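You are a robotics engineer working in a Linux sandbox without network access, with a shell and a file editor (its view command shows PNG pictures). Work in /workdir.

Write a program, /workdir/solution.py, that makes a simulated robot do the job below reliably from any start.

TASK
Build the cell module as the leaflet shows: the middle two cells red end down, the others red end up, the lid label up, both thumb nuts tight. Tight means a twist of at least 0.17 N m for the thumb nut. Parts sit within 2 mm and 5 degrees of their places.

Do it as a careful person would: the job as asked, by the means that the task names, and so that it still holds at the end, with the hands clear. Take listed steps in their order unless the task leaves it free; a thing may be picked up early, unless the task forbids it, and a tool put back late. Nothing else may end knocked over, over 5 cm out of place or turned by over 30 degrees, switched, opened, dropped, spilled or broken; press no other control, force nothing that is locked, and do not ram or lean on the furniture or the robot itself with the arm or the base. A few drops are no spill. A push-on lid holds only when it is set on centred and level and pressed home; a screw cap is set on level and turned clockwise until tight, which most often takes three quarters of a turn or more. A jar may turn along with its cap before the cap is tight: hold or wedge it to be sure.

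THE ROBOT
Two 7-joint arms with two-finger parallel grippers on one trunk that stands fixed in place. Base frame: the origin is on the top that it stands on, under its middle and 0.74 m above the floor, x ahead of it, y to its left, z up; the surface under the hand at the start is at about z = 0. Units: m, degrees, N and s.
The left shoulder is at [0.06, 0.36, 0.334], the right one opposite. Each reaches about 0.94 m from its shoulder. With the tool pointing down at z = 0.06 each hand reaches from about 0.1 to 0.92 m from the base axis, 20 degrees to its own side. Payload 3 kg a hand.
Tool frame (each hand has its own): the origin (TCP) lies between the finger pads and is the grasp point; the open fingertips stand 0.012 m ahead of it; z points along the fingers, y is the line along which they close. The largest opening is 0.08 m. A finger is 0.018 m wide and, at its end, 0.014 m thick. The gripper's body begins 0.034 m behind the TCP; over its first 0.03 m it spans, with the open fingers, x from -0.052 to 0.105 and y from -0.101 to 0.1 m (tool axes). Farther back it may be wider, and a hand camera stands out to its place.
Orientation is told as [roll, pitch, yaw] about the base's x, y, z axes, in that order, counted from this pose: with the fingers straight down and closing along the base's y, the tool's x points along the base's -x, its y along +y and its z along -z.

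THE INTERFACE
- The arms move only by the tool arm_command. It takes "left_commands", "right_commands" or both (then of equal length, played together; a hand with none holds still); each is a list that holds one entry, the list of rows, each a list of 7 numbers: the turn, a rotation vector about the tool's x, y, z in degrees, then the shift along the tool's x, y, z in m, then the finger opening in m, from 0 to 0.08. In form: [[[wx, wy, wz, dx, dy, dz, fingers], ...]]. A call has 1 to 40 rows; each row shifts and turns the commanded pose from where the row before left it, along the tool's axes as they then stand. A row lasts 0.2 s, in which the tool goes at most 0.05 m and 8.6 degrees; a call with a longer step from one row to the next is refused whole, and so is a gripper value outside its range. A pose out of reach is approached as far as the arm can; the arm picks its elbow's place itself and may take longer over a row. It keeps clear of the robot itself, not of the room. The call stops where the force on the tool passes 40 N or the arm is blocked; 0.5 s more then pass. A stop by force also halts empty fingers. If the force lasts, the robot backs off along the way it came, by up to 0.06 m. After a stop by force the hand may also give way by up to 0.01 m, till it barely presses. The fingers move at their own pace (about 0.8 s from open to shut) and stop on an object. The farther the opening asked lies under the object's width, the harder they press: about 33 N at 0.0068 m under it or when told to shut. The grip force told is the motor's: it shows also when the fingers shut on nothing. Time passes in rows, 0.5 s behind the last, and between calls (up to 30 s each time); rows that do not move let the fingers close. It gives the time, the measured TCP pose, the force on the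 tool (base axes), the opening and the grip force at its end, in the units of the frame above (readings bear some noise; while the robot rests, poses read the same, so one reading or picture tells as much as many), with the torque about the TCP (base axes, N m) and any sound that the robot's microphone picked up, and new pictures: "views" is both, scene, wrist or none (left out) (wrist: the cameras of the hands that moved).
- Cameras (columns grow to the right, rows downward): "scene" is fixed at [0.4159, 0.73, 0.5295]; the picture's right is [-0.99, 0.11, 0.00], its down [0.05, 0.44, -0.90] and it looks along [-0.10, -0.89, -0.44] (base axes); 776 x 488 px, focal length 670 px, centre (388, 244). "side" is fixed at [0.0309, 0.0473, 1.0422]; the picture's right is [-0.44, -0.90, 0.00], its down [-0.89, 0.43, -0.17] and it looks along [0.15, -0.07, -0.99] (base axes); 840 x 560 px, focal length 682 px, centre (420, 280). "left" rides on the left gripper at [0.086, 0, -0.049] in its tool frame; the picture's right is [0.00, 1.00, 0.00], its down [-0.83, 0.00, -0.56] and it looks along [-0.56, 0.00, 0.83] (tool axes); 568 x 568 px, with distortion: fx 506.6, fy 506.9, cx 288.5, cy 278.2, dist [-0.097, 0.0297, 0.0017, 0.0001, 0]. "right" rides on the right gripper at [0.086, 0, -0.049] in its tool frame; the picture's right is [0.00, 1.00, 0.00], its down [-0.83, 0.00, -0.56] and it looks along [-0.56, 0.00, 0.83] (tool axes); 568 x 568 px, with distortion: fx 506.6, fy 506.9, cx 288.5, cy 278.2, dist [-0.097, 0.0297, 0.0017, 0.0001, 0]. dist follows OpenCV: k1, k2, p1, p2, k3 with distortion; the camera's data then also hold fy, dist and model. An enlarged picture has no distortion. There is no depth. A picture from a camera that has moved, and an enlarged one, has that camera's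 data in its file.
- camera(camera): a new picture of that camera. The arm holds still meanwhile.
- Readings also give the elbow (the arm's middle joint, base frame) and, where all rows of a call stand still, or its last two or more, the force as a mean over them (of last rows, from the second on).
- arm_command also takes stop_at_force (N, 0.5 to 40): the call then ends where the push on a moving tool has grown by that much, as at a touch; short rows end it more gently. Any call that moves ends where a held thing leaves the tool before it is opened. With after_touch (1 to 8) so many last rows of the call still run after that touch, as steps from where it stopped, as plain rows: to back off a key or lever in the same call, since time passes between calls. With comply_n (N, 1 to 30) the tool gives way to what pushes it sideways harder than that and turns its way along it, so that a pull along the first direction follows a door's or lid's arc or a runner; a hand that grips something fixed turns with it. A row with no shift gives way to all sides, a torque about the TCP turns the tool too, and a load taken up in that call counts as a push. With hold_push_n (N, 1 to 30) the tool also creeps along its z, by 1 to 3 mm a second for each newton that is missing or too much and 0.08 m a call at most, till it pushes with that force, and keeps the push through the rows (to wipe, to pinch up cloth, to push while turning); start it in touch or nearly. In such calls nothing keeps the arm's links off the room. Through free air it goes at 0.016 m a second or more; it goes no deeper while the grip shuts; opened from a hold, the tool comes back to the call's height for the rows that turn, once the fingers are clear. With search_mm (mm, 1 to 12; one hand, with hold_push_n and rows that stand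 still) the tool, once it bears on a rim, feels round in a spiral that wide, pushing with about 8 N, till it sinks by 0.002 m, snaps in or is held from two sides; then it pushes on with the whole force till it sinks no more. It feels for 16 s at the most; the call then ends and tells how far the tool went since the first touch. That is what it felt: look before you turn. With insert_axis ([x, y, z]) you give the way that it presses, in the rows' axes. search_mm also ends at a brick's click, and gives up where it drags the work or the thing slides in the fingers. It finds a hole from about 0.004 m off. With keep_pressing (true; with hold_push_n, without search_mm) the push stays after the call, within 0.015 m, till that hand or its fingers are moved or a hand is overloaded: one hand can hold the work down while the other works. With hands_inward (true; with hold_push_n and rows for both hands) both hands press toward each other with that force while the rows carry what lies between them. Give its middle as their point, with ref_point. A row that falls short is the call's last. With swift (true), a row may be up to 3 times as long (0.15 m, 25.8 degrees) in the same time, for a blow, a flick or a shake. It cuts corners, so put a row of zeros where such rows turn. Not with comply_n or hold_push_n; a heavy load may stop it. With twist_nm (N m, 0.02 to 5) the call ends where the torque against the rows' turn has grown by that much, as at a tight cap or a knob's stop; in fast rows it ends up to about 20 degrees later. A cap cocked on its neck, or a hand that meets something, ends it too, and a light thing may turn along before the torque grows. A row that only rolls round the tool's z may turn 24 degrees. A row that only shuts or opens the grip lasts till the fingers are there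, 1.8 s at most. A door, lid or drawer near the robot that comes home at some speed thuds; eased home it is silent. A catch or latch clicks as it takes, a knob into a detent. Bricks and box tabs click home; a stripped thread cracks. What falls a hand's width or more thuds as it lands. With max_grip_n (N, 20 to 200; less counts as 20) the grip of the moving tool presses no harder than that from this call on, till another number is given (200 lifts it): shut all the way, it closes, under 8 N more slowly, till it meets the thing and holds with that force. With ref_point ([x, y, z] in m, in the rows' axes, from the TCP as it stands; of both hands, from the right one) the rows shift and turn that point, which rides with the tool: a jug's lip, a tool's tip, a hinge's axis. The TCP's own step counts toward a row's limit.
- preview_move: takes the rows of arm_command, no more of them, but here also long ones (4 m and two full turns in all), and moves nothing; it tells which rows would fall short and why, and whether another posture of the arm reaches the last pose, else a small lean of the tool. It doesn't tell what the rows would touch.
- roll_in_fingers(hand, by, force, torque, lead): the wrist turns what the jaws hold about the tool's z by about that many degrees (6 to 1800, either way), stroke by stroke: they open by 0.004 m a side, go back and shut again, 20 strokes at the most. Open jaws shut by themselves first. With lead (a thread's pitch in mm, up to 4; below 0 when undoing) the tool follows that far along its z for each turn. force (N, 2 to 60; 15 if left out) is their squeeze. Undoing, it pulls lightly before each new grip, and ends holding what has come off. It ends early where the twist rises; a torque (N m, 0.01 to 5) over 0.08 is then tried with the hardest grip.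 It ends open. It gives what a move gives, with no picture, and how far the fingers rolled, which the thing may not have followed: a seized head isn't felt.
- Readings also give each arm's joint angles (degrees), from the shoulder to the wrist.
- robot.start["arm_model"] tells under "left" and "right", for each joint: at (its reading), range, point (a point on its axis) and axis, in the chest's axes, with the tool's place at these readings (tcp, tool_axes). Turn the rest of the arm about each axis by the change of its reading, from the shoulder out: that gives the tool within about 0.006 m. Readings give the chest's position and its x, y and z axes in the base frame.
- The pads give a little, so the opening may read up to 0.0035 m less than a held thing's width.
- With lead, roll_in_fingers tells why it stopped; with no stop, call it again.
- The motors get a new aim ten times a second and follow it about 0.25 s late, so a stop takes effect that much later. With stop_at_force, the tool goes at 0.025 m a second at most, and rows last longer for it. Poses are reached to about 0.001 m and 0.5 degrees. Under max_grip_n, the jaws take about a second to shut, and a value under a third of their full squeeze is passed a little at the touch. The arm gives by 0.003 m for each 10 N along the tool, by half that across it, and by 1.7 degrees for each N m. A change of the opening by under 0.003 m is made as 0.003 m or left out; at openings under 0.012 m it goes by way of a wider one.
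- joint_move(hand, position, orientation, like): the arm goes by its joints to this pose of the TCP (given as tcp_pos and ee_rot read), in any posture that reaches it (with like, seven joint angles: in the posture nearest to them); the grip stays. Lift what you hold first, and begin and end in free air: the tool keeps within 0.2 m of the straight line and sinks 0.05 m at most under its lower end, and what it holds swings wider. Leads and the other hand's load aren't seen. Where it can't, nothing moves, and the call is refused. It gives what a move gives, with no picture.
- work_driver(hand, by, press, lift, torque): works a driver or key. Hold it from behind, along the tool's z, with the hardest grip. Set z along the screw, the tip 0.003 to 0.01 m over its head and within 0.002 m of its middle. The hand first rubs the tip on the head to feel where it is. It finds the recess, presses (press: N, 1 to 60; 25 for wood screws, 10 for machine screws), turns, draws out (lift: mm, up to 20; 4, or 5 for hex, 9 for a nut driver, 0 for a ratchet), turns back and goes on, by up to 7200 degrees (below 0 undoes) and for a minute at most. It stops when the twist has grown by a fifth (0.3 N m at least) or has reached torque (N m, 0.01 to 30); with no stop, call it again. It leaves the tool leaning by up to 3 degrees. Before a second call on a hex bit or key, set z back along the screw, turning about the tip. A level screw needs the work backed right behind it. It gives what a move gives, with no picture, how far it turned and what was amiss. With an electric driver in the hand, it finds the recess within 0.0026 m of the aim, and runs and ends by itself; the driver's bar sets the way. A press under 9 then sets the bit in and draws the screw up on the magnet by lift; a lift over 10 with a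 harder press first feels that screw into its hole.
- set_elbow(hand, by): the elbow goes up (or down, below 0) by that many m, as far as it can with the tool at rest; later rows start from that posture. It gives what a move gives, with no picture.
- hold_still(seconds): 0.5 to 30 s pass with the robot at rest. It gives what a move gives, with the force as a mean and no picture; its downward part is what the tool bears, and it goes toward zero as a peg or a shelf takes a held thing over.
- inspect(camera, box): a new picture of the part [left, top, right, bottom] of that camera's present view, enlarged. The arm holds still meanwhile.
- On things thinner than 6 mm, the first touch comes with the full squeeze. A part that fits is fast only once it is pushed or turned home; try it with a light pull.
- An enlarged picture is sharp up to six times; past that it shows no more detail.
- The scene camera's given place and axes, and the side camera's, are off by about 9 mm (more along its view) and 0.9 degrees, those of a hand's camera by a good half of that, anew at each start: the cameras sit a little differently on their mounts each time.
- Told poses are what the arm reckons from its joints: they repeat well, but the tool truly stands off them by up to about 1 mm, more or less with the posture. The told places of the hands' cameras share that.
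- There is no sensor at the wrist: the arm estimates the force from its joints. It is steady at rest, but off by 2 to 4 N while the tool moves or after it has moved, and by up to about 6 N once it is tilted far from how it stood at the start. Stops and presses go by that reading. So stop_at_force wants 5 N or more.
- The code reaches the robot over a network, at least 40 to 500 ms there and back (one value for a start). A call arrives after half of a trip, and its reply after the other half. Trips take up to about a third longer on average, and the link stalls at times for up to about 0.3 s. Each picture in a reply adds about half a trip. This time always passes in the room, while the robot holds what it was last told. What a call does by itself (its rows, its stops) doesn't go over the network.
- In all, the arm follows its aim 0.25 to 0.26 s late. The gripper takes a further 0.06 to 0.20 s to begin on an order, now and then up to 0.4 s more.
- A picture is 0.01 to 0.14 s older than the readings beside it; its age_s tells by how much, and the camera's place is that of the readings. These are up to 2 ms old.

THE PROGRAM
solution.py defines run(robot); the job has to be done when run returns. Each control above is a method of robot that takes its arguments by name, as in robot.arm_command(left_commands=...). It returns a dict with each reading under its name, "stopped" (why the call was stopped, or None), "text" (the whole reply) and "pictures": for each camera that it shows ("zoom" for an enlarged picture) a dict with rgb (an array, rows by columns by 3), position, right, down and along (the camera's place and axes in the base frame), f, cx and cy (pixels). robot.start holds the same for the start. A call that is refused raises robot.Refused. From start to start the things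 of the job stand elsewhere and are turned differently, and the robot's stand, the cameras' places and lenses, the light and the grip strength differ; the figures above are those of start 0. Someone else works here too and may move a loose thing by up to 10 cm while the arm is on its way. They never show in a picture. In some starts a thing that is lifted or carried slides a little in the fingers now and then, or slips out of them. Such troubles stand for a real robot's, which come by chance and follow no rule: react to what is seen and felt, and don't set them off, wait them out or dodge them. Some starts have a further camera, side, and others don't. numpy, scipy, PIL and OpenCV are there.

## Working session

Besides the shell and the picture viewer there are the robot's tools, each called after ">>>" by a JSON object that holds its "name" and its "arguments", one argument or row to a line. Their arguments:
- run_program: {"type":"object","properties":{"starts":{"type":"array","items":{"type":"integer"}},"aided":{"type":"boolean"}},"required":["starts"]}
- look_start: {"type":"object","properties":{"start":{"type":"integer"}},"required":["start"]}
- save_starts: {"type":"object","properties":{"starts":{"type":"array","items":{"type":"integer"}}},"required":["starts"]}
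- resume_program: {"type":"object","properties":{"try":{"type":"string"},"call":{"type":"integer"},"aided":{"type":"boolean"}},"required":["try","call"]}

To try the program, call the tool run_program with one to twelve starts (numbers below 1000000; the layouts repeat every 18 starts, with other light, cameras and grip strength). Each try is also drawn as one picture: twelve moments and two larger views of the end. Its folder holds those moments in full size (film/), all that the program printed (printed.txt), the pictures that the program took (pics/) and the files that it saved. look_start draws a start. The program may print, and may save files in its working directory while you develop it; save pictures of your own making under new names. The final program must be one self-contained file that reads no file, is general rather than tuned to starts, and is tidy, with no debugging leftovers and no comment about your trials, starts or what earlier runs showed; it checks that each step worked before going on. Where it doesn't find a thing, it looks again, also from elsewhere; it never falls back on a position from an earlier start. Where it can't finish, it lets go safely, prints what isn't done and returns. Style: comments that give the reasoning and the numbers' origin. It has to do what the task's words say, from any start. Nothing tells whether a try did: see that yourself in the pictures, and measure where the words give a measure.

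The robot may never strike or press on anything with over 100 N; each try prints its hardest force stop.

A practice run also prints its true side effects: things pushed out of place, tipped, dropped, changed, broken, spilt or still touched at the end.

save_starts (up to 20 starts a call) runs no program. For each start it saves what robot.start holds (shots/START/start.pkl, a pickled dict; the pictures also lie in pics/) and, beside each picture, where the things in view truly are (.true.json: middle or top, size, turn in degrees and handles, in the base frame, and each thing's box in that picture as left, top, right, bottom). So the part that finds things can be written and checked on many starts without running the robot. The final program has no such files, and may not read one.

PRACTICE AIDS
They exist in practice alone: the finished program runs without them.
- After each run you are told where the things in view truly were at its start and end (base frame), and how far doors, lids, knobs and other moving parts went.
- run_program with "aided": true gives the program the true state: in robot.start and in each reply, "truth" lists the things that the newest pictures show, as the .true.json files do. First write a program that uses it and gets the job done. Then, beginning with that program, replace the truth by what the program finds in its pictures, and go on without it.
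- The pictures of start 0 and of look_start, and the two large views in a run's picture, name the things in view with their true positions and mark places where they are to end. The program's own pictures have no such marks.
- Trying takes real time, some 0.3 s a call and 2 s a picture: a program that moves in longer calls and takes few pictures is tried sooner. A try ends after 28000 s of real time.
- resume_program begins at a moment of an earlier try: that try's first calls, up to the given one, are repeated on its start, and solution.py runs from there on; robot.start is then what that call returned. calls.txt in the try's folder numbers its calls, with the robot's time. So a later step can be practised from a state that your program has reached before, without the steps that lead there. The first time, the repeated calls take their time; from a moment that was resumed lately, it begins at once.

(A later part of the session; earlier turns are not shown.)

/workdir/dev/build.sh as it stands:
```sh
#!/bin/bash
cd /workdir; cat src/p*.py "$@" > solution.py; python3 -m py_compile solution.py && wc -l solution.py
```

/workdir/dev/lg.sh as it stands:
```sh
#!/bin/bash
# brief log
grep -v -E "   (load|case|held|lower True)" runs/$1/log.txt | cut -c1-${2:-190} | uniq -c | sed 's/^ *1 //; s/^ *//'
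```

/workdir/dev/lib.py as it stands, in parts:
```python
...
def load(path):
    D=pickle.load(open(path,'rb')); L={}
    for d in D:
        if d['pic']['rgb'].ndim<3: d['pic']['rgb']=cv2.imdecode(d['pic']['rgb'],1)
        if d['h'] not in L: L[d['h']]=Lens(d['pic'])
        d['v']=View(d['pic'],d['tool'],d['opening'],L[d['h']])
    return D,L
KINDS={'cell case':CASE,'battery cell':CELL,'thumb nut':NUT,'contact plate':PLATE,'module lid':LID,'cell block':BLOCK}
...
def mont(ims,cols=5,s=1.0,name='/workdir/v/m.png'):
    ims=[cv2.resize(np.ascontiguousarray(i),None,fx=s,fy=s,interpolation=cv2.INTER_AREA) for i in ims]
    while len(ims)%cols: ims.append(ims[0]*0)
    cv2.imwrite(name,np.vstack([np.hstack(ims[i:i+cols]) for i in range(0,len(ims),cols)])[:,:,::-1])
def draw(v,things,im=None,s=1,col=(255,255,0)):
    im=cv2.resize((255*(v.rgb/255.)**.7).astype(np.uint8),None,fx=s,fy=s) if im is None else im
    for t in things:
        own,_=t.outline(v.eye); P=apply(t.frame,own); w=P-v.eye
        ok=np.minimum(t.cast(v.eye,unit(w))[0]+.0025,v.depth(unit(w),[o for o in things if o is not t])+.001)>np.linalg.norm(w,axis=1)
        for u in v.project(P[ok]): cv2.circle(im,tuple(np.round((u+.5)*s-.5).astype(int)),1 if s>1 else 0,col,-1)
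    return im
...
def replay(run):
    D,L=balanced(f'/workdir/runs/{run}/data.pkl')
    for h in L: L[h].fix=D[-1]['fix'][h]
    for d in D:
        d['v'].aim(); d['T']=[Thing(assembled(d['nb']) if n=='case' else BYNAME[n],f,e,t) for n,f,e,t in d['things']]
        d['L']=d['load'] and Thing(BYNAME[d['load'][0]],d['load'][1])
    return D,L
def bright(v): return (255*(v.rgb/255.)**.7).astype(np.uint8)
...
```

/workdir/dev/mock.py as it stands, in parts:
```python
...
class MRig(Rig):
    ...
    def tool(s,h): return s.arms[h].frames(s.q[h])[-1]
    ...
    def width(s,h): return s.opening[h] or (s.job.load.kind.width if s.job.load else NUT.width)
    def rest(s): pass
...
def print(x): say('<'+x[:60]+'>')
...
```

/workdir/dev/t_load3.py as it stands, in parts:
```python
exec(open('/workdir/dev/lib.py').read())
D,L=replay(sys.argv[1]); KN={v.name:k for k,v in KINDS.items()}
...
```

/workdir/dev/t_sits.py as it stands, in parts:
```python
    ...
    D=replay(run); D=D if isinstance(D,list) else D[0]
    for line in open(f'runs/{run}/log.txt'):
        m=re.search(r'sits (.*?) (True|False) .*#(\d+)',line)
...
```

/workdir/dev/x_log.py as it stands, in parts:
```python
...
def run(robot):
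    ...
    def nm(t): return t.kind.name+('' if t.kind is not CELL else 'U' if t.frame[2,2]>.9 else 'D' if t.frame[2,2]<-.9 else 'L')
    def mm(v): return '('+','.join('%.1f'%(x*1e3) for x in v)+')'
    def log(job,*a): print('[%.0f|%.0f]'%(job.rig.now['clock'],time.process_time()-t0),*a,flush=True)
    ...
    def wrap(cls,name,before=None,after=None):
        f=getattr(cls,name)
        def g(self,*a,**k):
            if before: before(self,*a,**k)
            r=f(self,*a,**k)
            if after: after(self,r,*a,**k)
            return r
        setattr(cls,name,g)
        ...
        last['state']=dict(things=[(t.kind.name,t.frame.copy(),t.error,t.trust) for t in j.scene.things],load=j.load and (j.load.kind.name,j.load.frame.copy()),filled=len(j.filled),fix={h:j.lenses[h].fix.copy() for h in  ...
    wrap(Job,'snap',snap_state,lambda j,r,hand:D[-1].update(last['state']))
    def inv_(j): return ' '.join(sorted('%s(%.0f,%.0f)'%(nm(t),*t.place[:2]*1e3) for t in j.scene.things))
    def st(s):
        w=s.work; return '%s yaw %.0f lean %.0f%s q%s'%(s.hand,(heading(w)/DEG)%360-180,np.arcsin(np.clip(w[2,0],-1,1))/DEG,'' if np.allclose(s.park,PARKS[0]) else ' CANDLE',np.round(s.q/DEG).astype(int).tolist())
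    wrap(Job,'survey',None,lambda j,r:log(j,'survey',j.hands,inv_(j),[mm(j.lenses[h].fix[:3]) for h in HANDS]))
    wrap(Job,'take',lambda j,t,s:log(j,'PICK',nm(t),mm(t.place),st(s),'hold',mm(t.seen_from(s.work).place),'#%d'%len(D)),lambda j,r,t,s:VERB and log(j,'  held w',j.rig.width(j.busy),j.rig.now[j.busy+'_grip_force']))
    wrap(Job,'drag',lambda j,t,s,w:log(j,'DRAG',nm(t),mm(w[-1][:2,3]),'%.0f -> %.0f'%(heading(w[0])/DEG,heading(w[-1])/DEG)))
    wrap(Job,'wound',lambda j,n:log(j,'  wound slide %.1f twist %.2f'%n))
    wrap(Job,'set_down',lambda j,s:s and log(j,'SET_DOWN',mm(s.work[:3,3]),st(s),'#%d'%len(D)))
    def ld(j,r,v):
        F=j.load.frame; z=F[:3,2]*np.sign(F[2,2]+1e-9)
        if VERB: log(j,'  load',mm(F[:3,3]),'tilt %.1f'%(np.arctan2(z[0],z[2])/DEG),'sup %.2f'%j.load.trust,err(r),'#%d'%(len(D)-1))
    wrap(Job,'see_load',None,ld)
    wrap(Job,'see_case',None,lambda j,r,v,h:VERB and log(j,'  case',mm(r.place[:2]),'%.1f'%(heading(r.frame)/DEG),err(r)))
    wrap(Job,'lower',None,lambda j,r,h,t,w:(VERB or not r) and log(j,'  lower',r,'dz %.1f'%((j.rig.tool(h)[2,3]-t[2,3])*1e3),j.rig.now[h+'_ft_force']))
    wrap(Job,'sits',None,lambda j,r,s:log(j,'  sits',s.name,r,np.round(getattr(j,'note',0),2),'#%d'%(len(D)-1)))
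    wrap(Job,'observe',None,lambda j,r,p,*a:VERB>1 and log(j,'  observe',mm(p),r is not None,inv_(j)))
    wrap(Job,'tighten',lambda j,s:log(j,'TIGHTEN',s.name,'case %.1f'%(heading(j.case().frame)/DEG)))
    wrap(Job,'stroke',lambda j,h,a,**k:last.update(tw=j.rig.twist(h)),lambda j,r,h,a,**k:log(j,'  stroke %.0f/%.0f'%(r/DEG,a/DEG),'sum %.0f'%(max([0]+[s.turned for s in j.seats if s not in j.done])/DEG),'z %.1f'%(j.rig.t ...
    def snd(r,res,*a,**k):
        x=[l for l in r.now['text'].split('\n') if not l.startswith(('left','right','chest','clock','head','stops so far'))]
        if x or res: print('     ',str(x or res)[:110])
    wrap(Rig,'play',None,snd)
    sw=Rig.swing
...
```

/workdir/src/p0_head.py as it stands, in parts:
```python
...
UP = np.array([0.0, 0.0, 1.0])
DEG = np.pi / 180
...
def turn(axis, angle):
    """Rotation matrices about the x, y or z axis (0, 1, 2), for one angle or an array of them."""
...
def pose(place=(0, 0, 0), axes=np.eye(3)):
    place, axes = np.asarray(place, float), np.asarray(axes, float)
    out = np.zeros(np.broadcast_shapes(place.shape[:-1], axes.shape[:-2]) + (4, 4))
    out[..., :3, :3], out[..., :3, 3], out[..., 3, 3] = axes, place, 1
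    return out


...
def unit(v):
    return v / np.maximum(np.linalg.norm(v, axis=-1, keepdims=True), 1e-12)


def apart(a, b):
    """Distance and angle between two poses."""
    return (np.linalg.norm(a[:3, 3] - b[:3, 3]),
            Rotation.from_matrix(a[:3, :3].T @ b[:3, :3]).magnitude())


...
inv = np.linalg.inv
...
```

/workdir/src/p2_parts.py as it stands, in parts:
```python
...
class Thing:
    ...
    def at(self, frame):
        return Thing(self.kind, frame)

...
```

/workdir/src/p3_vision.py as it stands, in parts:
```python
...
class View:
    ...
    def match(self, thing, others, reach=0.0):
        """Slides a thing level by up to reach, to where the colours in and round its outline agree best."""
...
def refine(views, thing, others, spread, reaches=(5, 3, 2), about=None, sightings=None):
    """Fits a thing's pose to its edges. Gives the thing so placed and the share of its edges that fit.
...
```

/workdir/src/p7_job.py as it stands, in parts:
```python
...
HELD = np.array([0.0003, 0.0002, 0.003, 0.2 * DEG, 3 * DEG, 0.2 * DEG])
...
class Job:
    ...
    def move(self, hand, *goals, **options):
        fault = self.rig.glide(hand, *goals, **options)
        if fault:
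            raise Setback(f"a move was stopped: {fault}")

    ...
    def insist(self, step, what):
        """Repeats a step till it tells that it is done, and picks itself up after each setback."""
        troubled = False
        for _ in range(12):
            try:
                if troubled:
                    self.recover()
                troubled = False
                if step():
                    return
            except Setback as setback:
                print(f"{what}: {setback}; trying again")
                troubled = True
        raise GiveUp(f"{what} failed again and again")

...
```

```bash
cd /workdir && (python3 dev/mock.py "[1,2,3,4,5,7]" & python3 dev/mock.py "[9,10,13,14,16,17]"; wait) | cut -c1-200; python3 - <<'E'
import re
s=open('/workdir/dev/x_log.py').read()
s=s.replace("    wrap(Job,'wound'","    wrap(Job,'push',lambda j,t,s,w:log(j,'PUSH',nm(t),mm(t.place),st(s),mm(w[:2,3])))\n    wrap(Job,'wound'")
s=s.replace("np.round(getattr(j,'note',0),2)","np.round(np.array(getattr(j,'note',0))*100).astype(int)")
s=s.replace("""    def snd(""","""    def tr(name): return ' '.join('%s t%s'%(mm(x['centre']),x.get('tilt')) for x in last.get('truth') or [] if KINDS.get(x['name'])==name and (x.get('tilt') or 0)%180>2 or name!='cell' and KINDS.get(x['name'])==name)
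    def rec(j):
        if j.load and abs(j.rig.width(j.busy)-j.load.kind.width)>.004:
            r=j.rig.robot.camera(camera='scene'); last['truth']=r.get('truth'); log(j,'DROP',j.load.kind.name,'tool',mm(j.rig.tool(j.busy)[:3,3]),'from',mm(j.origin[:3,3]),'now',tr(j.load.kind.name))
    wrap(Job,'recover',lambda j:(j.rig.rest(),rec(j)))
    def snd(""")
open('/workdir/dev/x_log.py','w').write(s)
E
dev/build.sh dev/x_log.py
```

```text
1 OK 10s jm 47 (noblock) r:D r:D l:U/50 r:U r:U r:U l:plate l:lid r:nut l:nut
9 OK 13s jm 39 r:D r:D r:U r:U r:U r:U l:plate@-15 r:lid r:nut r:nut
10 OK 12s jm 49 (noblock) r:D r:D r:U/40 x x r:U/-10 r:U r:U l:plate l:lid r:nut l:nut
2 OK 15s jm 39 DRAG(2,-3,30) r:case r:D r:D r:U r:U r:U r:U r:plate r:lid r:nut r:nut
13 OK 10s jm 39 l:D l:D r:U r:U l:U l:U l:plate l:lid@-15 l:nut l:nut
3 OK 10s jm 37 r:D r:D r:U r:U r:U r:U l:plate l:lid l:nut l:nut
14 OK 11s jm 40 r:D l:D r:U/-10 r:U r:U r:U l:plate l:lid l:nut l:nut
4 OK 10s jm 43 r:D l:D r:U r:U r:U l:U l:plate l:lid l:nut l:nut x
16 OK 11s jm 48 r:D r:D r:U r:U r:U r:U l:plate r:lid r:nut r:nut
5 OK 11s jm 39 r:D r:D r:U r:U r:U r:U l:plate l:lid l:nut r:nut
7 OK 18s jm 48 l:D l:D l:U/-10 x l:U l:U l:U DRAG(11,-1,0) l:plate/-10@-45 l:plate DRAG(9,1,0) r:lid/40 l:lid l:nut DRAG(2,-2,0) l:nut/20 l:nut
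17 OK 19s jm 40 r:D r:D/20 r:U/30 r:U/10 r:U r:U/20 DRAG(4,-8,0) r:plate/30@18 r:plate/20@-5 r:lid/10 r:nut DRAG(2,-4,0) r:nut/10 r:nut
2185 solution.py
```

>>> {"name": "run_program", "arguments": {
  "starts": [18,19,20,21,24,25,26,27,29,30,33,35],
  "aided": true
}}

```text
start 18: the program ran to its end; ended at 504 s after 208 calls; force stops 0; side effects: none; picture: runs/016_start18/film.png
truly, at the start (base frame, m): cell case middle [0.132, -0.04, 0.051], turned 8.0 degrees; battery cell middle [0.066, 0.198, 0.035], turned 142.0 degrees; battery cell middle [0.206, 0.134, 0.041], turned -79.0 degrees; battery cell middle [0.245, 0.192, 0.041], turned -79.0 degrees; battery cell middle [0.215, 0.084, 0.041], turned -79.0 degrees; battery cell middle [0.255, 0.143, 0.041], turned -79.0 degrees; battery cell middle [0.256, -0.024, 0.035], turned 134.0 degrees; contact plate middle [0.136, -0.18, 0.004], turned -8.0 degrees; module lid middle [0.259, -0.279, 0.006], turned -173.0 degrees; thumb nut middle [0.301, -0.192, 0.007], turned -126.0 degrees; thumb nut middle [0.328, -0.05, 0.007], turned -87.0 degrees; leaflet middle [0.546, -0.005, 0.133], turned -99.0 degrees
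truly, at the end (base frame, m): cell case middle [0.158, -0.054, 0.051], turned 59.0 degrees; battery cell middle [0.181, -0.039, 0.039], turned 114.0 degrees; battery cell middle [0.094, 0.039, 0.011], turned 69.0 degrees; battery cell middle [0.168, -0.06, 0.039], turned -79.0 degrees; battery cell middle [0.147, -0.047, 0.039], turned -65.0 degrees; battery cell middle [0.135, -0.069, 0.039], turned -110.0 degrees; battery cell middle [0.156, -0.082, 0.039], turned -106.0 degrees; contact plate middle [0.136, -0.18, 0.004], turned -8.0 degrees; module lid middle [0.259, -0.279, 0.006], turned -173.0 degrees; thumb nut middle [0.301, -0.192, 0.007], turned -126.0 degrees; thumb nut middle [0.328, -0.05, 0.007], turned -87.0 degrees
Giving up: no hand can take a part for cell 6.
Not done: cell 6, the plate, the lid, nut 1, nut 2.

start 19: the program ran to its end; ended at 1085 s after 564 calls; force stops 1, the hardest at 40 N; side effects: none; picture: runs/016_start19/film.png
truly, at the start (base frame, m): cell case middle [0.233, 0.019, 0.051], turned 60.0 degrees; battery cell middle [0.179, 0.401, 0.035], turned 109.0 degrees; battery cell middle [0.149, 0.227, 0.041], turned -91.0 degrees; battery cell middle [0.201, 0.276, 0.041], turned -91.0 degrees; battery cell middle [0.148, 0.177, 0.041], turned -91.0 degrees; battery cell middle [0.199, 0.226, 0.041], turned -91.0 degrees; battery cell middle [0.318, 0.165, 0.035], turned 133.0 degrees; contact plate middle [0.127, -0.189, 0.004], turned 92.0 degrees; module lid middle [0.266, -0.123, 0.006], turned -72.0 degrees; thumb nut middle [0.357, 0.102, 0.007], turned 99.0 degrees; thumb nut middle [0.391, 0.018, 0.007], turned 173.0 degrees; leaflet middle [0.558, 0.021, 0.133], turned -95.0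 degrees
truly, at the end (base frame, m): cell case middle [0.276, -0.02, 0.051], turned 0.0 degrees; battery cell middle [0.301, -0.007, 0.039], turned -123.0 degrees; battery cell middle [0.252, -0.007, 0.039], turned -167.0 degrees; battery cell middle [0.277, -0.008, 0.039], turned -151.0 degrees; battery cell middle [0.276, -0.033, 0.039], turned -168.0 degrees; battery cell middle [0.301, -0.033, 0.039], turned -92.0 degrees; battery cell middle [0.251, -0.032, 0.039], turned 102.0 degrees; contact plate middle [0.275, -0.02, 0.078], turned -1.0 degrees; module lid middle [0.276, -0.02, 0.088], turned -1.0 degrees; thumb nut middle [0.227, -0.019, 0.1], turned 175.0 degrees; thumb nut middle [0.325, -0.02, 0.1], turned 137.0 degrees
The module is built and both nuts are tight.

start 20: the program ran to its end; ended at 1105 s after 707 calls; force stops 0; side effects: none; picture: runs/016_start20/film.png
truly, at the start (base frame, m): cell case middle [0.141, 0.173, 0.051], turned 55.0 degrees; battery cell middle [0.409, 0.198, 0.035], turned -104.0 degrees; battery cell middle [0.268, 0.124, 0.041], turned -86.0 degrees; battery cell middle [0.314, 0.178, 0.041], turned -86.0 degrees; battery cell middle [0.271, 0.074, 0.041], turned -86.0 degrees; battery cell middle [0.318, 0.128, 0.041], turned -86.0 degrees; battery cell middle [0.4, 0.151, 0.035], turned 102.0 degrees; contact plate middle [0.271, -0.112, 0.004], turned 123.0 degrees; module lid middle [0.327, -0.264, 0.006], turned 162.0 degrees; thumb nut middle [0.363, -0.041, 0.007], turned 61.0 degrees; thumb nut middle [0.369, -0.141, 0.007], turned -118.0 degrees; leaflet middle [0.588, -0.049, 0.133], turned -101.0 degrees; cell block middle [0.293, 0.126, 0.012], turned -86.0 degrees
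truly, at the end (base frame, m): cell case middle [0.139, 0.166, 0.051], turned 49.0 degrees; battery cell middle [0.146, 0.193, 0.039], turned 154.0 degrees; battery cell middle [0.132, 0.139, 0.039], turned -37.0 degrees; battery cell middle [0.149, 0.158, 0.039], turned -78.0 degrees; battery cell middle [0.13, 0.174, 0.039], turned -82.0 degrees; battery cell middle [0.113, 0.155, 0.039], turned -37.0 degrees; battery cell middle [0.165, 0.176, 0.039], turned 76.0 degrees; contact plate middle [0.139, 0.166, 0.078], turned -131.0 degrees; module lid middle [0.139, 0.166, 0.088], turned -131.0 degrees; thumb nut middle [0.172, 0.203, 0.1], turned 145.0 degrees; thumb nut middle [0.107, 0.129, 0.1], turned 64.0 degrees
The module is built and both nuts are tight.

start 21: the program ran to its end; ended at 1190 s after 743 calls; force stops 0; side effects: none; picture: runs/016_start21/film.png
truly, at the start (base frame, m): cell case middle [0.285, -0.055, 0.051], turned -91.0 degrees; battery cell middle [0.101, 0.123, 0.035], turned 79.0 degrees; battery cell middle [0.308, 0.225, 0.041], turned -97.0 degrees; battery cell middle [0.364, 0.269, 0.041], turned -97.0 degrees; battery cell middle [0.302, 0.176, 0.041], turned -97.0 degrees; battery cell middle [0.358, 0.219, 0.041], turned -97.0 degrees; battery cell middle [0.437, 0.116, 0.035], turned 167.0 degrees; contact plate middle [0.21, -0.252, 0.004], turned 65.0 degrees; module lid middle [0.358, -0.243, 0.006], turned 76.0 degrees; thumb nut middle [0.279, 0.093, 0.007], turned -135.0 degrees; thumb nut middle [0.429, 0.012, 0.007], turned 61.0 degrees; leaflet middle [0.59, -0.085, 0.133], turned -89.0 degrees; cell block middle [0.333, 0.222, 0.012], turned -97.0 degrees
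truly, at the end (base frame, m): cell case middle [0.288, -0.056, 0.051], turned -90.0 degrees; battery cell middle [0.276, -0.031, 0.039], turned -87.0 degrees; battery cell middle [0.301, -0.081, 0.039], turned -103.0 degrees; battery cell middle [0.276, -0.056, 0.039], turned -105.0 degrees; battery cell middle [0.301, -0.056, 0.039], turned -143.0 degrees; battery cell middle [0.275, -0.081, 0.039], turned 127.0 degrees; battery cell middle [0.301, -0.031, 0.039], turned 77.0 degrees; contact plate middle [0.288, -0.056, 0.078], turned 90.0 degrees; module lid middle [0.287, -0.056, 0.088], turned 90.0 degrees; thumb nut middle [0.287, -0.105, 0.101], turned 135.0 degrees; thumb nut middle [0.288, -0.007, 0.1], turned 59.0 degrees
Giving up: nut 2 failed again and again.
Not done: nut 2.

start 24: the program ran to its end; ended at 1082 s after 493 calls; force stops 0; side effects: none; picture: runs/016_start24/film.png
truly, at the start (base frame, m): cell case middle [0.245, 0.081, 0.051], turned -86.0 degrees; battery cell middle [0.033, 0.161, 0.035], turned 161.0 degrees; battery cell middle [0.228, 0.259, 0.041], turned -92.0 degrees; battery cell middle [0.28, 0.307, 0.041], turned -92.0 degrees; battery cell middle [0.227, 0.209, 0.041], turned -92.0 degrees; battery cell middle [0.278, 0.257, 0.041], turned -92.0 degrees; battery cell middle [0.329, 0.057, 0.035], turned -39.0 degrees; contact plate middle [0.117, -0.201, 0.004], turned 147.0 degrees; module lid middle [0.297, -0.116, 0.006], turned -131.0 degrees; thumb nut middle [0.317, 0.131, 0.007], turned -9.0 degrees; thumb nut middle [0.387, -0.013, 0.007], turned 101.0 degrees; leaflet middle [0.519, -0.081, 0.133], turned -89.0 degrees; cell block middle [0.253, 0.258, 0.012], turned -92.0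 degrees
truly, at the end (base frame, m): cell case middle [0.245, 0.081, 0.051], turned -86.0 degrees; battery cell middle [0.259, 0.058, 0.039], turned 8.0 degrees; battery cell middle [0.255, 0.107, 0.039], turned -133.0 degrees; battery cell middle [0.232, 0.081, 0.039], turned -102.0 degrees; battery cell middle [0.257, 0.082, 0.039], turned -133.0 degrees; battery cell middle [0.234, 0.056, 0.039], turned -133.0 degrees; battery cell middle [0.23, 0.105, 0.039], turned -154.0 degrees; contact plate middle [0.245, 0.082, 0.078], turned 94.0 degrees; module lid middle [0.245, 0.082, 0.088], turned -85.0 degrees; thumb nut middle [0.241, 0.13, 0.1], turned -161.0 degrees; thumb nut middle [0.387, -0.013, 0.007], turned 101.0 degrees
Giving up: no hand can take a part for nut 2.
Not done: nut 2.

start 25: the program ran to its end; ended at 933 s after 458 calls; force stops 0; side effects: none; picture: runs/016_start25/film.png
truly, at the start (base frame, m): cell case middle [0.185, -0.081, 0.051], turned -38.0 degrees; battery cell middle [0.098, 0.019, 0.035], turned -82.0 degrees; battery cell middle [0.287, 0.032, 0.041], turned -89.0 degrees; battery cell middle [0.336, 0.083, 0.041], turned -89.0 degrees; battery cell middle [0.288, -0.018, 0.041], turned -89.0 degrees; battery cell middle [0.337, 0.033, 0.041], turned -89.0 degrees; battery cell middle [0.331, -0.087, 0.035], turned -69.0 degrees; contact plate middle [0.163, -0.219, 0.004], turned -23.0 degrees; module lid middle [0.227, -0.378, 0.006], turned 105.0 degrees; thumb nut middle [0.281, -0.092, 0.007], turned 82.0 degrees; thumb nut middle [0.343, -0.152, 0.007], turned 108.0 degrees; leaflet middle [0.559, -0.225, 0.133], turned -83.0 degrees; cell block middle [0.312, 0.033, 0.012],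 turned -89.0 degrees
truly, at the end (base frame, m): cell case middle [0.186, -0.082, 0.051], turned -40.0 degrees; battery cell middle [0.197, -0.107, 0.039], turned -121.0 degrees; battery cell middle [0.175, -0.057, 0.039], turned -24.0 degrees; battery cell middle [0.194, -0.073, 0.039], turned 7.0 degrees; battery cell middle [0.178, -0.092, 0.039], turned -82.0 degrees; battery cell middle [0.159, -0.075, 0.039], turned -98.0 degrees; battery cell middle [0.214, -0.089, 0.039], turned -79.0 degrees; contact plate middle [0.186, -0.082, 0.078], turned -40.0 degrees; module lid middle [0.185, -0.083, 0.088], turned 140.0 degrees; thumb nut middle [0.224, -0.114, 0.1], turned 74.0 degrees; thumb nut middle [0.149, -0.051, 0.1], turned -108.0 degrees
The module is built and both nuts are tight.

start 26: the program ran to its end; ended at 808 s after 444 calls; force stops 0; side effects: none; picture: runs/016_start26/film.png
truly, at the start (base frame, m): cell case middle [0.269, -0.01, 0.051], turned 0.0 degrees; battery cell middle [0.185, 0.287, 0.035], turned -9.0 degrees; battery cell middle [0.285, 0.199, 0.041], turned -100.0 degrees; battery cell middle [0.343, 0.24, 0.041], turned -100.0 degrees; battery cell middle [0.277, 0.15, 0.041], turned -100.0 degrees; battery cell middle [0.335, 0.19, 0.041], turned -100.0 degrees; battery cell middle [0.468, 0.131, 0.035], turned 45.0 degrees; contact plate middle [0.127, -0.213, 0.004], turned -33.0 degrees; module lid middle [0.285, -0.169, 0.006], turned -157.0 degrees; thumb nut middle [0.304, 0.077, 0.007], turned 98.0 degrees; thumb nut middle [0.399, -0.023, 0.007], turned -148.0 degrees; leaflet middle [0.61, 0.048, 0.133], turned -90.0 degrees; cell block middle [0.31, 0.195, 0.012], turned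 -100.0 degrees
truly, at the end (base frame, m): cell case middle [0.271, -0.009, 0.051], turned -1.0 degrees; battery cell middle [0.295, -0.022, 0.039], turned 20.0 degrees; battery cell middle [0.245, -0.022, 0.039], turned -131.0 degrees; battery cell middle [0.27, -0.022, 0.039], turned -117.0 degrees; battery cell middle [0.271, 0.003, 0.039], turned 124.0 degrees; battery cell middle [0.296, 0.003, 0.039], turned -116.0 degrees; battery cell middle [0.246, 0.003, 0.039], turned 58.0 degrees; contact plate middle [0.271, -0.009, 0.078], turned 179.0 degrees; module lid middle [0.27, -0.009, 0.088], turned 179.0 degrees; thumb nut middle [0.222, -0.008, 0.1], turned 46.0 degrees; thumb nut middle [0.319, -0.01, 0.1], turned -151.0 degrees
The module is built and both nuts are tight.

start 27: the program ran to its end; ended at 1088 s after 429 calls; force stops 0; side effects: none; picture: runs/016_start27/film.png
truly, at the start (base frame, m): cell case middle [0.128, 0.085, 0.051], turned -72.0 degrees; battery cell middle [0.193, 0.19, 0.035], turned 10.0 degrees; battery cell middle [0.299, 0.169, 0.041], turned -96.0 degrees; battery cell middle [0.354, 0.213, 0.041], turned -96.0 degrees; battery cell middle [0.294, 0.119, 0.041], turned -96.0 degrees; battery cell middle [0.349, 0.163, 0.041], turned -96.0 degrees; battery cell middle [0.279, -0.033, 0.035], turned -176.0 degrees; contact plate middle [0.266, -0.187, 0.004], turned 101.0 degrees; module lid middle [0.384, -0.201, 0.006], turned -140.0 degrees; thumb nut middle [0.283, 0.015, 0.007], turned -69.0 degrees; thumb nut middle [0.4, -0.059, 0.007], turned 92.0 degrees; leaflet middle [0.596, -0.022, 0.133], turned -99.0 degrees; cell block middle [0.324, 0.166, 0.012], turned -96.0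 degrees
truly, at the end (base frame, m): cell case middle [0.128, 0.085, 0.051], turned -72.0 degrees; battery cell middle [0.132, 0.112, 0.039], turned -17.0 degrees; battery cell middle [0.147, 0.064, 0.039], turned -93.0 degrees; battery cell middle [0.14, 0.089, 0.039], turned -126.0 degrees; battery cell middle [0.116, 0.08, 0.039], turned -78.0 degrees; battery cell middle [0.108, 0.105, 0.039], turned -18.0 degrees; battery cell middle [0.124, 0.057, 0.039], turned 97.0 degrees; contact plate middle [0.128, 0.084, 0.078], turned 108.0 degrees; module lid middle [0.384, -0.201, 0.006], turned -140.0 degrees; thumb nut middle [0.283, 0.015, 0.007], turned -69.0 degrees; thumb nut middle [0.4, -0.059, 0.007], turned 92.0 degrees
Giving up: no case was found.
Not done: the plate, the lid, nut 1, nut 2.

start 29: the program ran to its end; ended at 953 s after 453 calls; force stops 0; side effects: none; picture: runs/016_start29/film.png
truly, at the start (base frame, m): cell case middle [0.174, -0.067, 0.051], turned 115.0 degrees; battery cell middle [0.253, 0.255, 0.035], turned 67.0 degrees; battery cell middle [0.332, 0.154, 0.041], turned -86.0 degrees; battery cell middle [0.378, 0.208, 0.041], turned -86.0 degrees; battery cell middle [0.335, 0.104, 0.041], turned -86.0 degrees; battery cell middle [0.382, 0.158, 0.041], turned -86.0 degrees; battery cell middle [0.438, 0.103, 0.035], turned -104.0 degrees; contact plate middle [0.151, -0.229, 0.004], turned -41.0 degrees; module lid middle [0.304, -0.202, 0.006], turned 73.0 degrees; thumb nut middle [0.317, -0.07, 0.007], turned 51.0 degrees; thumb nut middle [0.407, -0.169, 0.007], turned -100.0 degrees; leaflet middle [0.592, -0.008, 0.133], turned -97.0 degrees; cell block middle [0.357, 0.156, 0.012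], turned -86.0 degrees
truly, at the end (base frame, m): cell case middle [0.177, -0.068, 0.051], turned 114.0 degrees; battery cell middle [0.198, -0.086, 0.039], turned 60.0 degrees; battery cell middle [0.175, -0.097, 0.039], turned -107.0 degrees; battery cell middle [0.165, -0.073, 0.039], turned -122.0 degrees; battery cell middle [0.188, -0.063, 0.039], turned -122.0 degrees; battery cell middle [0.178, -0.041, 0.039], turned -92.0 degrees; battery cell middle [0.155, -0.05, 0.039], turned -141.0 degrees; contact plate middle [0.176, -0.068, 0.078], turned -66.0 degrees; module lid middle [0.176, -0.069, 0.088], turned 114.0 degrees; thumb nut middle [0.157, -0.024, 0.1], turned 152.0 degrees; thumb nut middle [0.196, -0.113, 0.1], turned -148.0 degrees
The module is built and both nuts are tight.

start 30: the program ran to its end; ended at 709 s after 327 calls; force stops 0; side effects: none; picture: runs/016_start30/film.png
truly, at the start (base frame, m): cell case middle [0.1, 0.119, 0.051], turned 11.0 degrees; battery cell middle [0.119, 0.26, 0.035], turned 8.0 degrees; battery cell middle [0.243, 0.172, 0.041], turned -88.0 degrees; battery cell middle [0.291, 0.224, 0.041], turned -88.0 degrees; battery cell middle [0.245, 0.122, 0.041], turned -88.0 degrees; battery cell middle [0.293, 0.174, 0.041], turned -88.0 degrees; battery cell middle [0.401, 0.112, 0.035], turned -79.0 degrees; contact plate middle [0.183, -0.183, 0.004], turned -93.0 degrees; module lid middle [0.326, -0.216, 0.006], turned -103.0 degrees; thumb nut middle [0.268, 0.066, 0.007], turned 179.0 degrees; thumb nut middle [0.394, 0.023, 0.007], turned -71.0 degrees; leaflet middle [0.546, -0.013, 0.133], turned -86.0 degrees
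truly, at the end (base frame, m): cell case middle [0.203, 0.019, 0.051], turned 0.0 degrees; battery cell middle [0.119, 0.26, 0.035], turned 8.0 degrees; battery cell middle [0.178, 0.006, 0.039], turned -148.0 degrees; battery cell middle [0.203, 0.031, 0.039], turned 168.0 degrees; battery cell middle [0.203, 0.007, 0.039], turned -129.0 degrees; battery cell middle [0.178, 0.032, 0.039], turned -44.0 degrees; battery cell middle [0.228, 0.007, 0.039], turned -48.0 degrees; contact plate middle [0.183, -0.183, 0.004], turned -93.0 degrees; module lid middle [0.326, -0.216, 0.006], turned -103.0 degrees; thumb nut middle [0.268, 0.066, 0.007], turned 179.0 degrees; thumb nut middle [0.394, 0.023, 0.007], turned -71.0 degrees
Giving up: cell 6 failed again and again.
Not done: cell 6, the plate, the lid, nut 1, nut 2.

start 33: the program ran to its end; ended at 1022 s after 555 calls; force stops 0; side effects: none; picture: runs/016_start33/film.png
truly, at the start (base frame, m): cell case middle [0.121, 0.099, 0.051], turned 83.0 degrees; battery cell middle [0.26, 0.306, 0.01], turned -166.0 degrees; battery cell middle [0.262, 0.18, 0.041], turned -91.0 degrees; battery cell middle [0.313, 0.229, 0.041], turned -91.0 degrees; battery cell middle [0.261, 0.13, 0.041], turned -91.0 degrees; battery cell middle [0.312, 0.179, 0.041], turned -91.0 degrees; battery cell middle [0.402, 0.049, 0.035], turned 111.0 degrees; contact plate middle [0.262, -0.034, 0.004], turned -80.0 degrees; module lid middle [0.26, -0.19, 0.006], turned -121.0 degrees; thumb nut middle [0.319, 0.071, 0.007], turned 78.0 degrees; thumb nut middle [0.347, -0.103, 0.007], turned -49.0 degrees; leaflet middle [0.542, 0.061, 0.133], turned -89.0 degrees; cell block middle [0.287, 0.18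, 0.012], turned -91.0 degrees
truly, at the end (base frame, m): cell case middle [0.115, 0.106, 0.051], turned 50.0 degrees; battery cell middle [0.122, 0.134, 0.039], turned -96.0 degrees; battery cell middle [0.109, 0.079, 0.039], turned -56.0 degrees; battery cell middle [0.106, 0.115, 0.039], turned -177.0 degrees; battery cell middle [0.125, 0.098, 0.039], turned -116.0 degrees; battery cell middle [0.09, 0.096, 0.039], turned -71.0 degrees; battery cell middle [0.141, 0.117, 0.039], turned 130.0 degrees; contact plate middle [0.115, 0.107, 0.078], turned -130.0 degrees; module lid middle [0.115, 0.106, 0.088], turned 50.0 degrees; thumb nut middle [0.084, 0.069, 0.1], turned 180.0 degrees; thumb nut middle [0.147, 0.144, 0.1], turned -102.0 degrees
The module is built and both nuts are tight.

start 35: the program ran to its end; ended at 766 s after 418 calls; force stops 0; side effects: none; picture: runs/016_start35/film.png
truly, at the start (base frame, m): cell case middle [0.336, -0.642, 0.051], turned -104.0 degrees; battery cell middle [0.116, -0.155, 0.035], turned 87.0 degrees; battery cell middle [0.28, -0.251, 0.041], turned -85.0 degrees; battery cell middle [0.325, -0.197, 0.041], turned -85.0 degrees; battery cell middle [0.284, -0.3, 0.041], turned -85.0 degrees; battery cell middle [0.329, -0.246, 0.041], turned -85.0 degrees; battery cell middle [0.3, -0.368, 0.035], turned 51.0 degrees; contact plate middle [0.174, -0.452, 0.004], turned 111.0 degrees; module lid middle [0.096, -0.634, 0.006], turned 96.0 degrees; thumb nut middle [0.299, -0.424, 0.007], turned -159.0 degrees; thumb nut middle [0.302, -0.506, 0.007], turned -94.0 degrees; leaflet middle [0.524, -0.526, 0.133], turned -94.0 degrees; cell block middle [0.304, -0.248, 0.012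], turned -85.0 degrees
truly, at the end (base frame, m): cell case middle [0.335, -0.642, 0.051], turned -105.0 degrees; battery cell middle [0.354, -0.621, 0.039], turned -49.0 degrees; battery cell middle [0.34, -0.67, 0.039], turned 140.0 degrees; battery cell middle [0.323, -0.639, 0.039], turned 129.0 degrees; battery cell middle [0.347, -0.646, 0.039], turned -160.0 degrees; battery cell middle [0.33, -0.615, 0.039], turned 171.0 degrees; battery cell middle [0.317, -0.663, 0.039], turned -24.0 degrees; contact plate middle [0.336, -0.642, 0.078], turned 75.0 degrees; module lid middle [0.335, -0.643, 0.088], turned -105.0 degrees; thumb nut middle [0.348, -0.595, 0.1], turned -4.0 degrees; thumb nut middle [0.322, -0.69, 0.1], turned -84.0 degrees
The module is built and both nuts are tight.
```

```bash
cd /workdir; grep -H -E "DROP|trying again" runs/016*/log.txt | sed 's|runs/016_start||; s|/log.txt||; s/; the commanded pose is now the measured one//; s/; trying again//; s/a move was stopped: //' | cut -c1-170 | uniq -c | sed 's/^ *1 //; s/^ *//'
```

```text
18:cell 4: stopped (right hand): the held thing left the tool
18:[363|71] DROP cell tool (115.0,0.7,269.0) from (205.6,133.5,41.0) now (94.0,39.0,11.0) t90
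19:cell 4: the case or the cell has shifted
19:cell 4: cell 4 does not go in
19:cell 4: the case or the cell has shifted
19:cell 6: the cell is not where it was
19:nut 1: nut 1 is not between the fingers
19:nut 1: the case is not where it was
21:cell 3: stopped in row 4 (right hand): the held thing left the tool
21:[276|58] DROP cell tool (307.7,224.7,140.4) from (308.2,225.2,41.0) now 
21:nut 1: stopped in row 7 (left hand): the held thing left the tool
21:[545|82] DROP nut tool (280.0,92.9,138.0) from (280.2,92.3,-0.1) now (241.0,126.0,7.0) t180 (429.0,12.0,7.0) t0
21:nut 2: stopped (right hand): the held thing left the tool
21:[743|98] DROP nut tool (261.8,80.0,142.0) from (241.2,124.7,-0.0) now (259.0,92.0,7.0) t180 (287.0,-5.0,100.0) t0
12 21:nut 2: nut 2 does not come tight
24:cell 6: stopped in row 6 (right hand): the held thing left the tool
24:[345|66] DROP cell tool (32.7,159.9,163.6) from (32.7,160.2,35.0) now (89.0,155.0,11.0) t90
25:the plate: the fingers met something on the way to the plate
26:nut 1: the nut is not in the fingers
26:[478|82] DROP nut tool (397.8,-23.2,13.3) from (398.2,-23.5,0.0) now (304.0,77.0,7.0) t0 (385.0,-120.0,7.0) t0
27:the plate: the plate is not in the fingers
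27:[437|79] DROP plate tool (127.2,85.0,118.5) from (265.6,-186.6,-0.3) now (128.0,84.0,78.0) t0
4 27:the plate: no free way was found
3 30:cell 4: no free way was found
8 30:cell 6: the fingers met something on the way to the cell
33:cell 6: no free way was found
35:cell 3: stopped in row 4 (right hand): the held thing left the tool
35:[211|49] DROP cell tool (328.9,-246.0,146.5) from (329.5,-246.0,41.1) now 
```

```bash
cd /workdir && echo == 21; dev/lg.sh 016_start21 130 | sed -n '/PICK nut (241/,$p' | grep -v "stopped in row" | head -48
```

```text
== 21
```

```bash
cd /workdir && echo == 19; sed -n '/sits cell 3/,/sits cell 4/p' runs/016_start19/log.txt | cut -c1-150 | sed 's/q\[.*\]//' | head -40; dev/lg.sh 016_start19 130 | sed -n '/PICK nut/,/sits nut 1 .*/p' | head -12;  grep -B8 -A3 "not between" runs/016_start19/log.txt | cut -c1-150
```

```text
== 19
[264|51]   sits cell 3 True [68 10 14 11  3  2] #26
[264|52] PICK cellU (178.8,401.8,34.9) left yaw 0 lean 50  hold (-21.4,0.0,18.0) #27
[287|53]   held w 0.0203 32.5
[295|54]   load (-25.1,0.0,12.8) tilt -61.3 sup 0.70  err(2.2,-6.0,1.3) tilt 0 #28
[295|54]   case (233.7,20.1) 60.1  err(0.7,0.1,0.1) tilt 0 dyaw 0.1
cell 4: the case or the cell has shifted; trying again
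[302|55]   load (-25.1,0.0,12.8) tilt -61.3 sup 0.45  err(2.5,-5.8,0.0) tilt 12 #29
[302|56]   case (233.7,20.5) 59.6  err(0.7,0.5,0.1) tilt 0 dyaw -0.4
      ["stopped in row 3 (left hand): the force on the tool changed by as much as was asked; the commanded pose now 
[308|56]   lower False dz 39.8 [0.2, 2.2, 3.4]
[310|57]   load (-30.1,-0.0,15.5) tilt -61.0 sup 0.50  err(2.3,-7.1,-6.1) tilt 14 #30
[310|58]   case (233.6,20.4) 59.7  err(0.6,0.4,0.1) tilt 0 dyaw -0.3
      ["stopped in row 3 (left hand): the force on the tool changed by as much as was asked; the commanded pose now 
[317|58]   lower False dz 33.7 [0.7, 2.0, 2.6]
[320|58]   load (-29.3,0.0,15.0) tilt -61.0 sup 0.50  err(2.5,-7.6,-5.1) tilt 13 #31
[320|59]   case (233.5,20.4) 59.5  err(0.5,0.4,0.1) tilt 0 dyaw -0.5
      ["stopped in row 3 (left hand): the force on the tool changed by as much as was asked; the commanded pose now 
[326|59]   lower False dz 33.6 [1.0, 1.6, 1.8]
[329|60]   load (-28.4,-0.0,14.8) tilt -60.4 sup 0.49  err(2.1,-7.2,-4.9) tilt 14 #32
[329|61]   case (233.7,20.4) 59.5  err(0.7,0.4,0.1) tilt 0 dyaw -0.5
      ["stopped in row 3 (left hand): the force on the tool changed by as much as was asked; the commanded pose now 
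[336|61]   lower False dz 36.9 [1.7, 1.4, 2.3]
[338|62]   load (-28.4,-0.0,14.8) tilt -60.4 sup 0.58  err(2.5,-7.1,-5.1) tilt 14 #33
[338|64]   case (233.8,20.5) 59.7  err(0.8,0.5,0.1) tilt 0 dyaw -0.3
      ["stopped in row 3 (left hand): the force on the tool changed by as much as was asked; the commanded pose now 
[346|64]   lower False dz 36.1 [-0.5, 2.4, 2.8]
[348|65]   load (-28.4,-0.0,14.8) tilt -60.4 sup 0.58  err(1.9,-7.6,-4.4) tilt 13 #34
[348|66]   case (233.5,20.4) 59.6  err(0.5,0.4,0.1) tilt 0 dyaw -0.4
      ["stopped in row 3 (left hand): the force on the tool changed by as much as was asked; the commanded pose now 
[356|66]   lower False dz 35.5 [1.4, 1.0, 2.8]
cell 4: cell 4 does not go in; trying again
[362|67]   load (-29.2,-0.0,8.3) tilt -70.6 sup 0.70  err(-3.3,-13.5,-2.4) tilt 13 #35
[362|68]   case (233.9,20.2) 59.7  err(0.9,0.2,0.2) tilt 0 dyaw -0.3
cell 4: the case or the cell has shifted; trying again
[367|69] SET_DOWN (298.1,449.5,65.3) left yaw 15 lean 71  #36
[375|70]   load (-30.3,-0.0,8.7) tilt -70.6 sup 0.59  err(13.0,3.2,-6.1) tilt 23 #36
[383|71]   lower True dz -1.1 [0.8, 1.8, 0.6]
[388|71] PICK cellU (149.5,227.7,41.0) right yaw 120 lean 0 CANDLE  hold (0.0,0.0,28.0) #38
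[410|72]   held w 0.0205 32.6
[415|72]   load (0.0,-0.2,28.3) tilt 0.0 sup 0.66  err(-0.6,0.1,-0.4) tilt 0 #39
[621|92] PICK nut (358.2,103.1,-0.1) left yaw 165 lean 0 q[-43, -4, 3, -157, 0, 154, 199] hold (0.0,0.0,13.5) #54
["stopped in row 2 (left hand): the force on the tool changed by as much as was asked; the commanded pose now 
[657|95]   stroke 270/270 sum 0 z 111.9 Fz 0.4 Tz 0.21 -0.10
[663|98]   sits nut 1 True [62 10  7 12  1  2] #56
[907|115] PICK nut (391.0,19.0,0.0) left yaw -15 lean 0 q[-39, 8, -6, -142, 2, 150, 13] hold (0.0,-0.0,13.5) #64
["stopped in row 2 (left hand): the force on the tool changed by as much as was asked; the commanded pose now 
[945|120]   stroke 270/270 sum 0 z 112.2 Fz -0.8 Tz 0.29 -0.14
[951|121]   sits nut 2 True [53 14 10 14 12  3] #66
[951|121] TIGHTEN nut 2 case 0.4
[972|124]   stroke 270/270 sum 270 z 110.9 Fz 1.0 Tz 0.07 +0.00
[978|124]   wound slide 0.1 twist -0.01
[982|124]   stroke 270/270 sum 540 z 111.3 Fz 0.0 Tz 0.17 +0.04
[818|103]   wound slide -0.5 twist 0.17
[822|103]   stroke 40/40 sum 2440 z 113.6 Fz 21.2 Tz -0.08 +0.22
[826|103]   wound slide -0.8 twist -0.02
[829|103]   stroke 40/40 sum 2480 z 113.0 Fz 18.3 Tz 0.21 +0.21
[834|103]   wound slide -0.1 twist 0.08
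      ['stopped in row 2 (left hand): the force on the tool passed its limit at 40 N (the readings are from after th
[838|103]   stroke 40/40 sum 2520 z 113.1 Fz -0.2 Tz 0.22 -0.18
[842|103]   wound slide -0.3 twist -0.02
nut 1: nut 1 is not between the fingers; trying again
[848|103] TIGHTEN nut 1 case 59.5
nut 1: the case is not where it was; trying again
[862|108] TIGHTEN nut 1 case 11.7
```

```bash
cd /workdir && cat dev/t_load3.py | head -30; cat > dev/v1.py <<'E'
exec(open('/workdir/dev/lib.py').read())
D,L=replay(sys.argv[1]); ims=[]
for i in eval(sys.argv[2]):
    d=D[i]; v=d['v']; T=d['T']+([d['L'].at(v.tool@d['L'].frame)] if d['L'] else [])
    ims.append(draw(v,T) if len(sys.argv)<5 else bright(v))
mont(ims,min(len(ims),3),float(sys.argv[3]))
E
rm -f v/m.png; python3 dev/v1.py 016_start19 "[28,29,35]" 1
```

```text
exec(open('/workdir/dev/lib.py').read())
D,L=replay(sys.argv[1]); KN={v.name:k for k,v in KINDS.items()}
class J: pass
j=J(); j.scene=Scene({h:Arm(h,start(0)) for h in HANDS},None); j.load=None
for i,d in enumerate(D):
    if not d['L']: j.load=None; continue
    if not j.load: j.load=d['L']; print()
    if d['L'].kind is CASE or (d['L'].kind is CELL and d['tool'][2,3]<.15): continue
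    j.scene.things=d['T']; t0=time.time(); r=Job.see_load(j,d['v']); F=j.load.frame; z=F[:3,2]*np.sign(F[2,2]); c=apply(r.frame,r.kind.corners).mean(0)
    x=min((x for x in d['truth'] if x['name']==KN[r.kind.name]),key=lambda x:np.linalg.norm(c-x['centre']))
    e=(c-x['centre'])@d['v'].tool[:3,:3]*1e3
    print('#%d %s w%.2f x%.1f z%.1f tilt %.1f (%.0f/%d) err %.1f %.1f %.1f %.1fs|'%(i,r.kind.name,j.load.trust,F[0,3]*1e3,F[2,3]*1e3,np.arctan2(z[0],z[2])/DEG,np.arccos(abs(r.frame[2,2]))/DEG,min(x['tilt'],180-x['tilt']),*e,time.time()-t0),end=' ')
```

View /workdir/v/m.png

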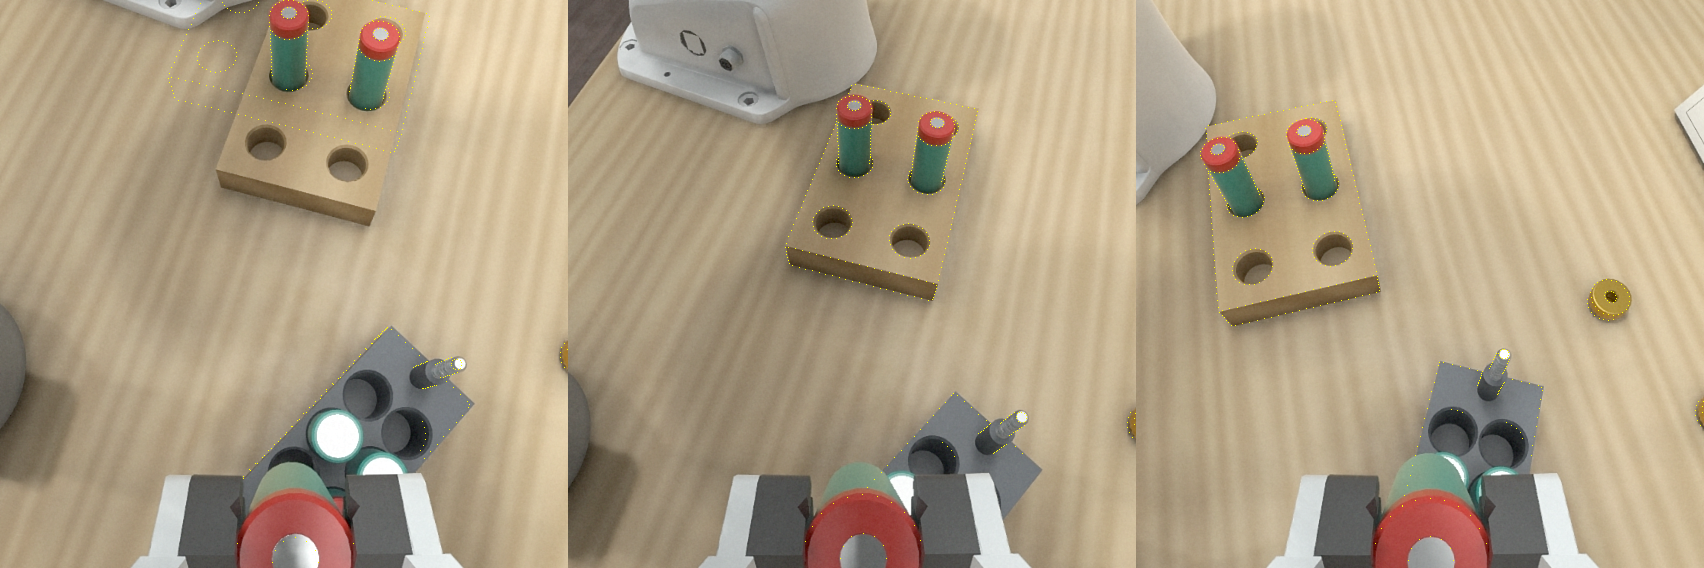

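```bash
cd /workdir && cat > dev/t_l4.py <<'E'
exec(open('/workdir/dev/lib.py').read())
for run,i in eval(sys.argv[1]):
    D,L=replay(run); d=D[i]; view=d['v']; load=d['L']; others=[t for t in d['T'] if t.kind.name=='case']
    down = unit(np.cross(view.tool[:3, 1], np.cross(-UP, view.tool[:3, 1])))
    pads = pose(view.tool[:3, 3], np.stack([np.cross(view.tool[:3, 1], down), view.tool[:3, 1], down], 1))
    def fit(slide, swing, spread):
        guess = pads @ pose(UP * slide, turn(1, swing)) @ inv(pads) @ view.tool @ load.frame
        held, support = refine([view], Thing(load.kind.held, guess), others, spread, (8, 5, 3, 2), pads)
        m=view.match(load.at(held.frame), others)
        return '%.2f/%.2f(%.0f)'%(support,m.score,apart(held.frame,view.tool@load.frame)[1]/DEG)
    print(run,i,'null',fit(0,0,HELD*(0.1, 1, 0.01, 1, 0.003, 1)),'slide',fit(0,0,HELD*(0.3, 1, 1, 1, 0.003, 1)),[fit(0,s*DEG,HELD) for s in (-12,-6,0,6,12)])
E
grep -H -A3 -E "PICK cell.*lean (20|30|40|50|60|70|-20)" runs/016*/log.txt runs/013*/log.txt| grep -E "  load" | sed 's|runs/||; s|/log.txt||' | cut -c1-120; python3 dev/t_l4.py "[('016_start19',28)]"
```

```text
016_start19-[295|54]   load (-25.1,0.0,12.8) tilt -61.3 sup 0.70  err(2.2,-6.0,1.3) tilt 0 #28
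016_start19-[511|81]   load (-20.7,0.0,13.2) tilt -70.0 sup 0.65  err(-0.0,-0.6,-0.1) tilt 0 #46
016_start24-[708|218]   load (-17.8,0.1,16.2) tilt -61.9 sup 0.42  err(-0.8,3.6,1.4) tilt 0 #54
016_start26-[299|58]   load (10.0,-0.2,26.8) tilt 20.3 sup 0.67  err(0.3,0.2,-0.8) tilt 0 #31
016_start35-[140|43]   load (-9.6,0.0,26.3) tilt -20.0 sup 0.53  err(-0.2,0.8,0.0) tilt 180 #15
016_start35-[272|53]   load (-9.3,-0.2,25.6) tilt -20.0 sup 0.68  err(-0.5,0.1,0.2) tilt 0 #25
016_start35-[315|55]   load (-13.6,-0.2,23.5) tilt -30.0 sup 0.72  err(-0.6,0.7,1.0) tilt 0 #28
013_start17-[144|38]   load (-9.6,0.0,26.3) tilt -20.0 sup 0.55  err(-0.3,0.0,-0.7) tilt 180 #15
016_start19 28 null 0.10/0.80(0) slide 0.50/0.83(0) ['0.60/1.00(10)', '0.70/0.82(6)', '0.70/0.84(2)', '0.50/0.79(3)', '0.36/0.66(9)']
```

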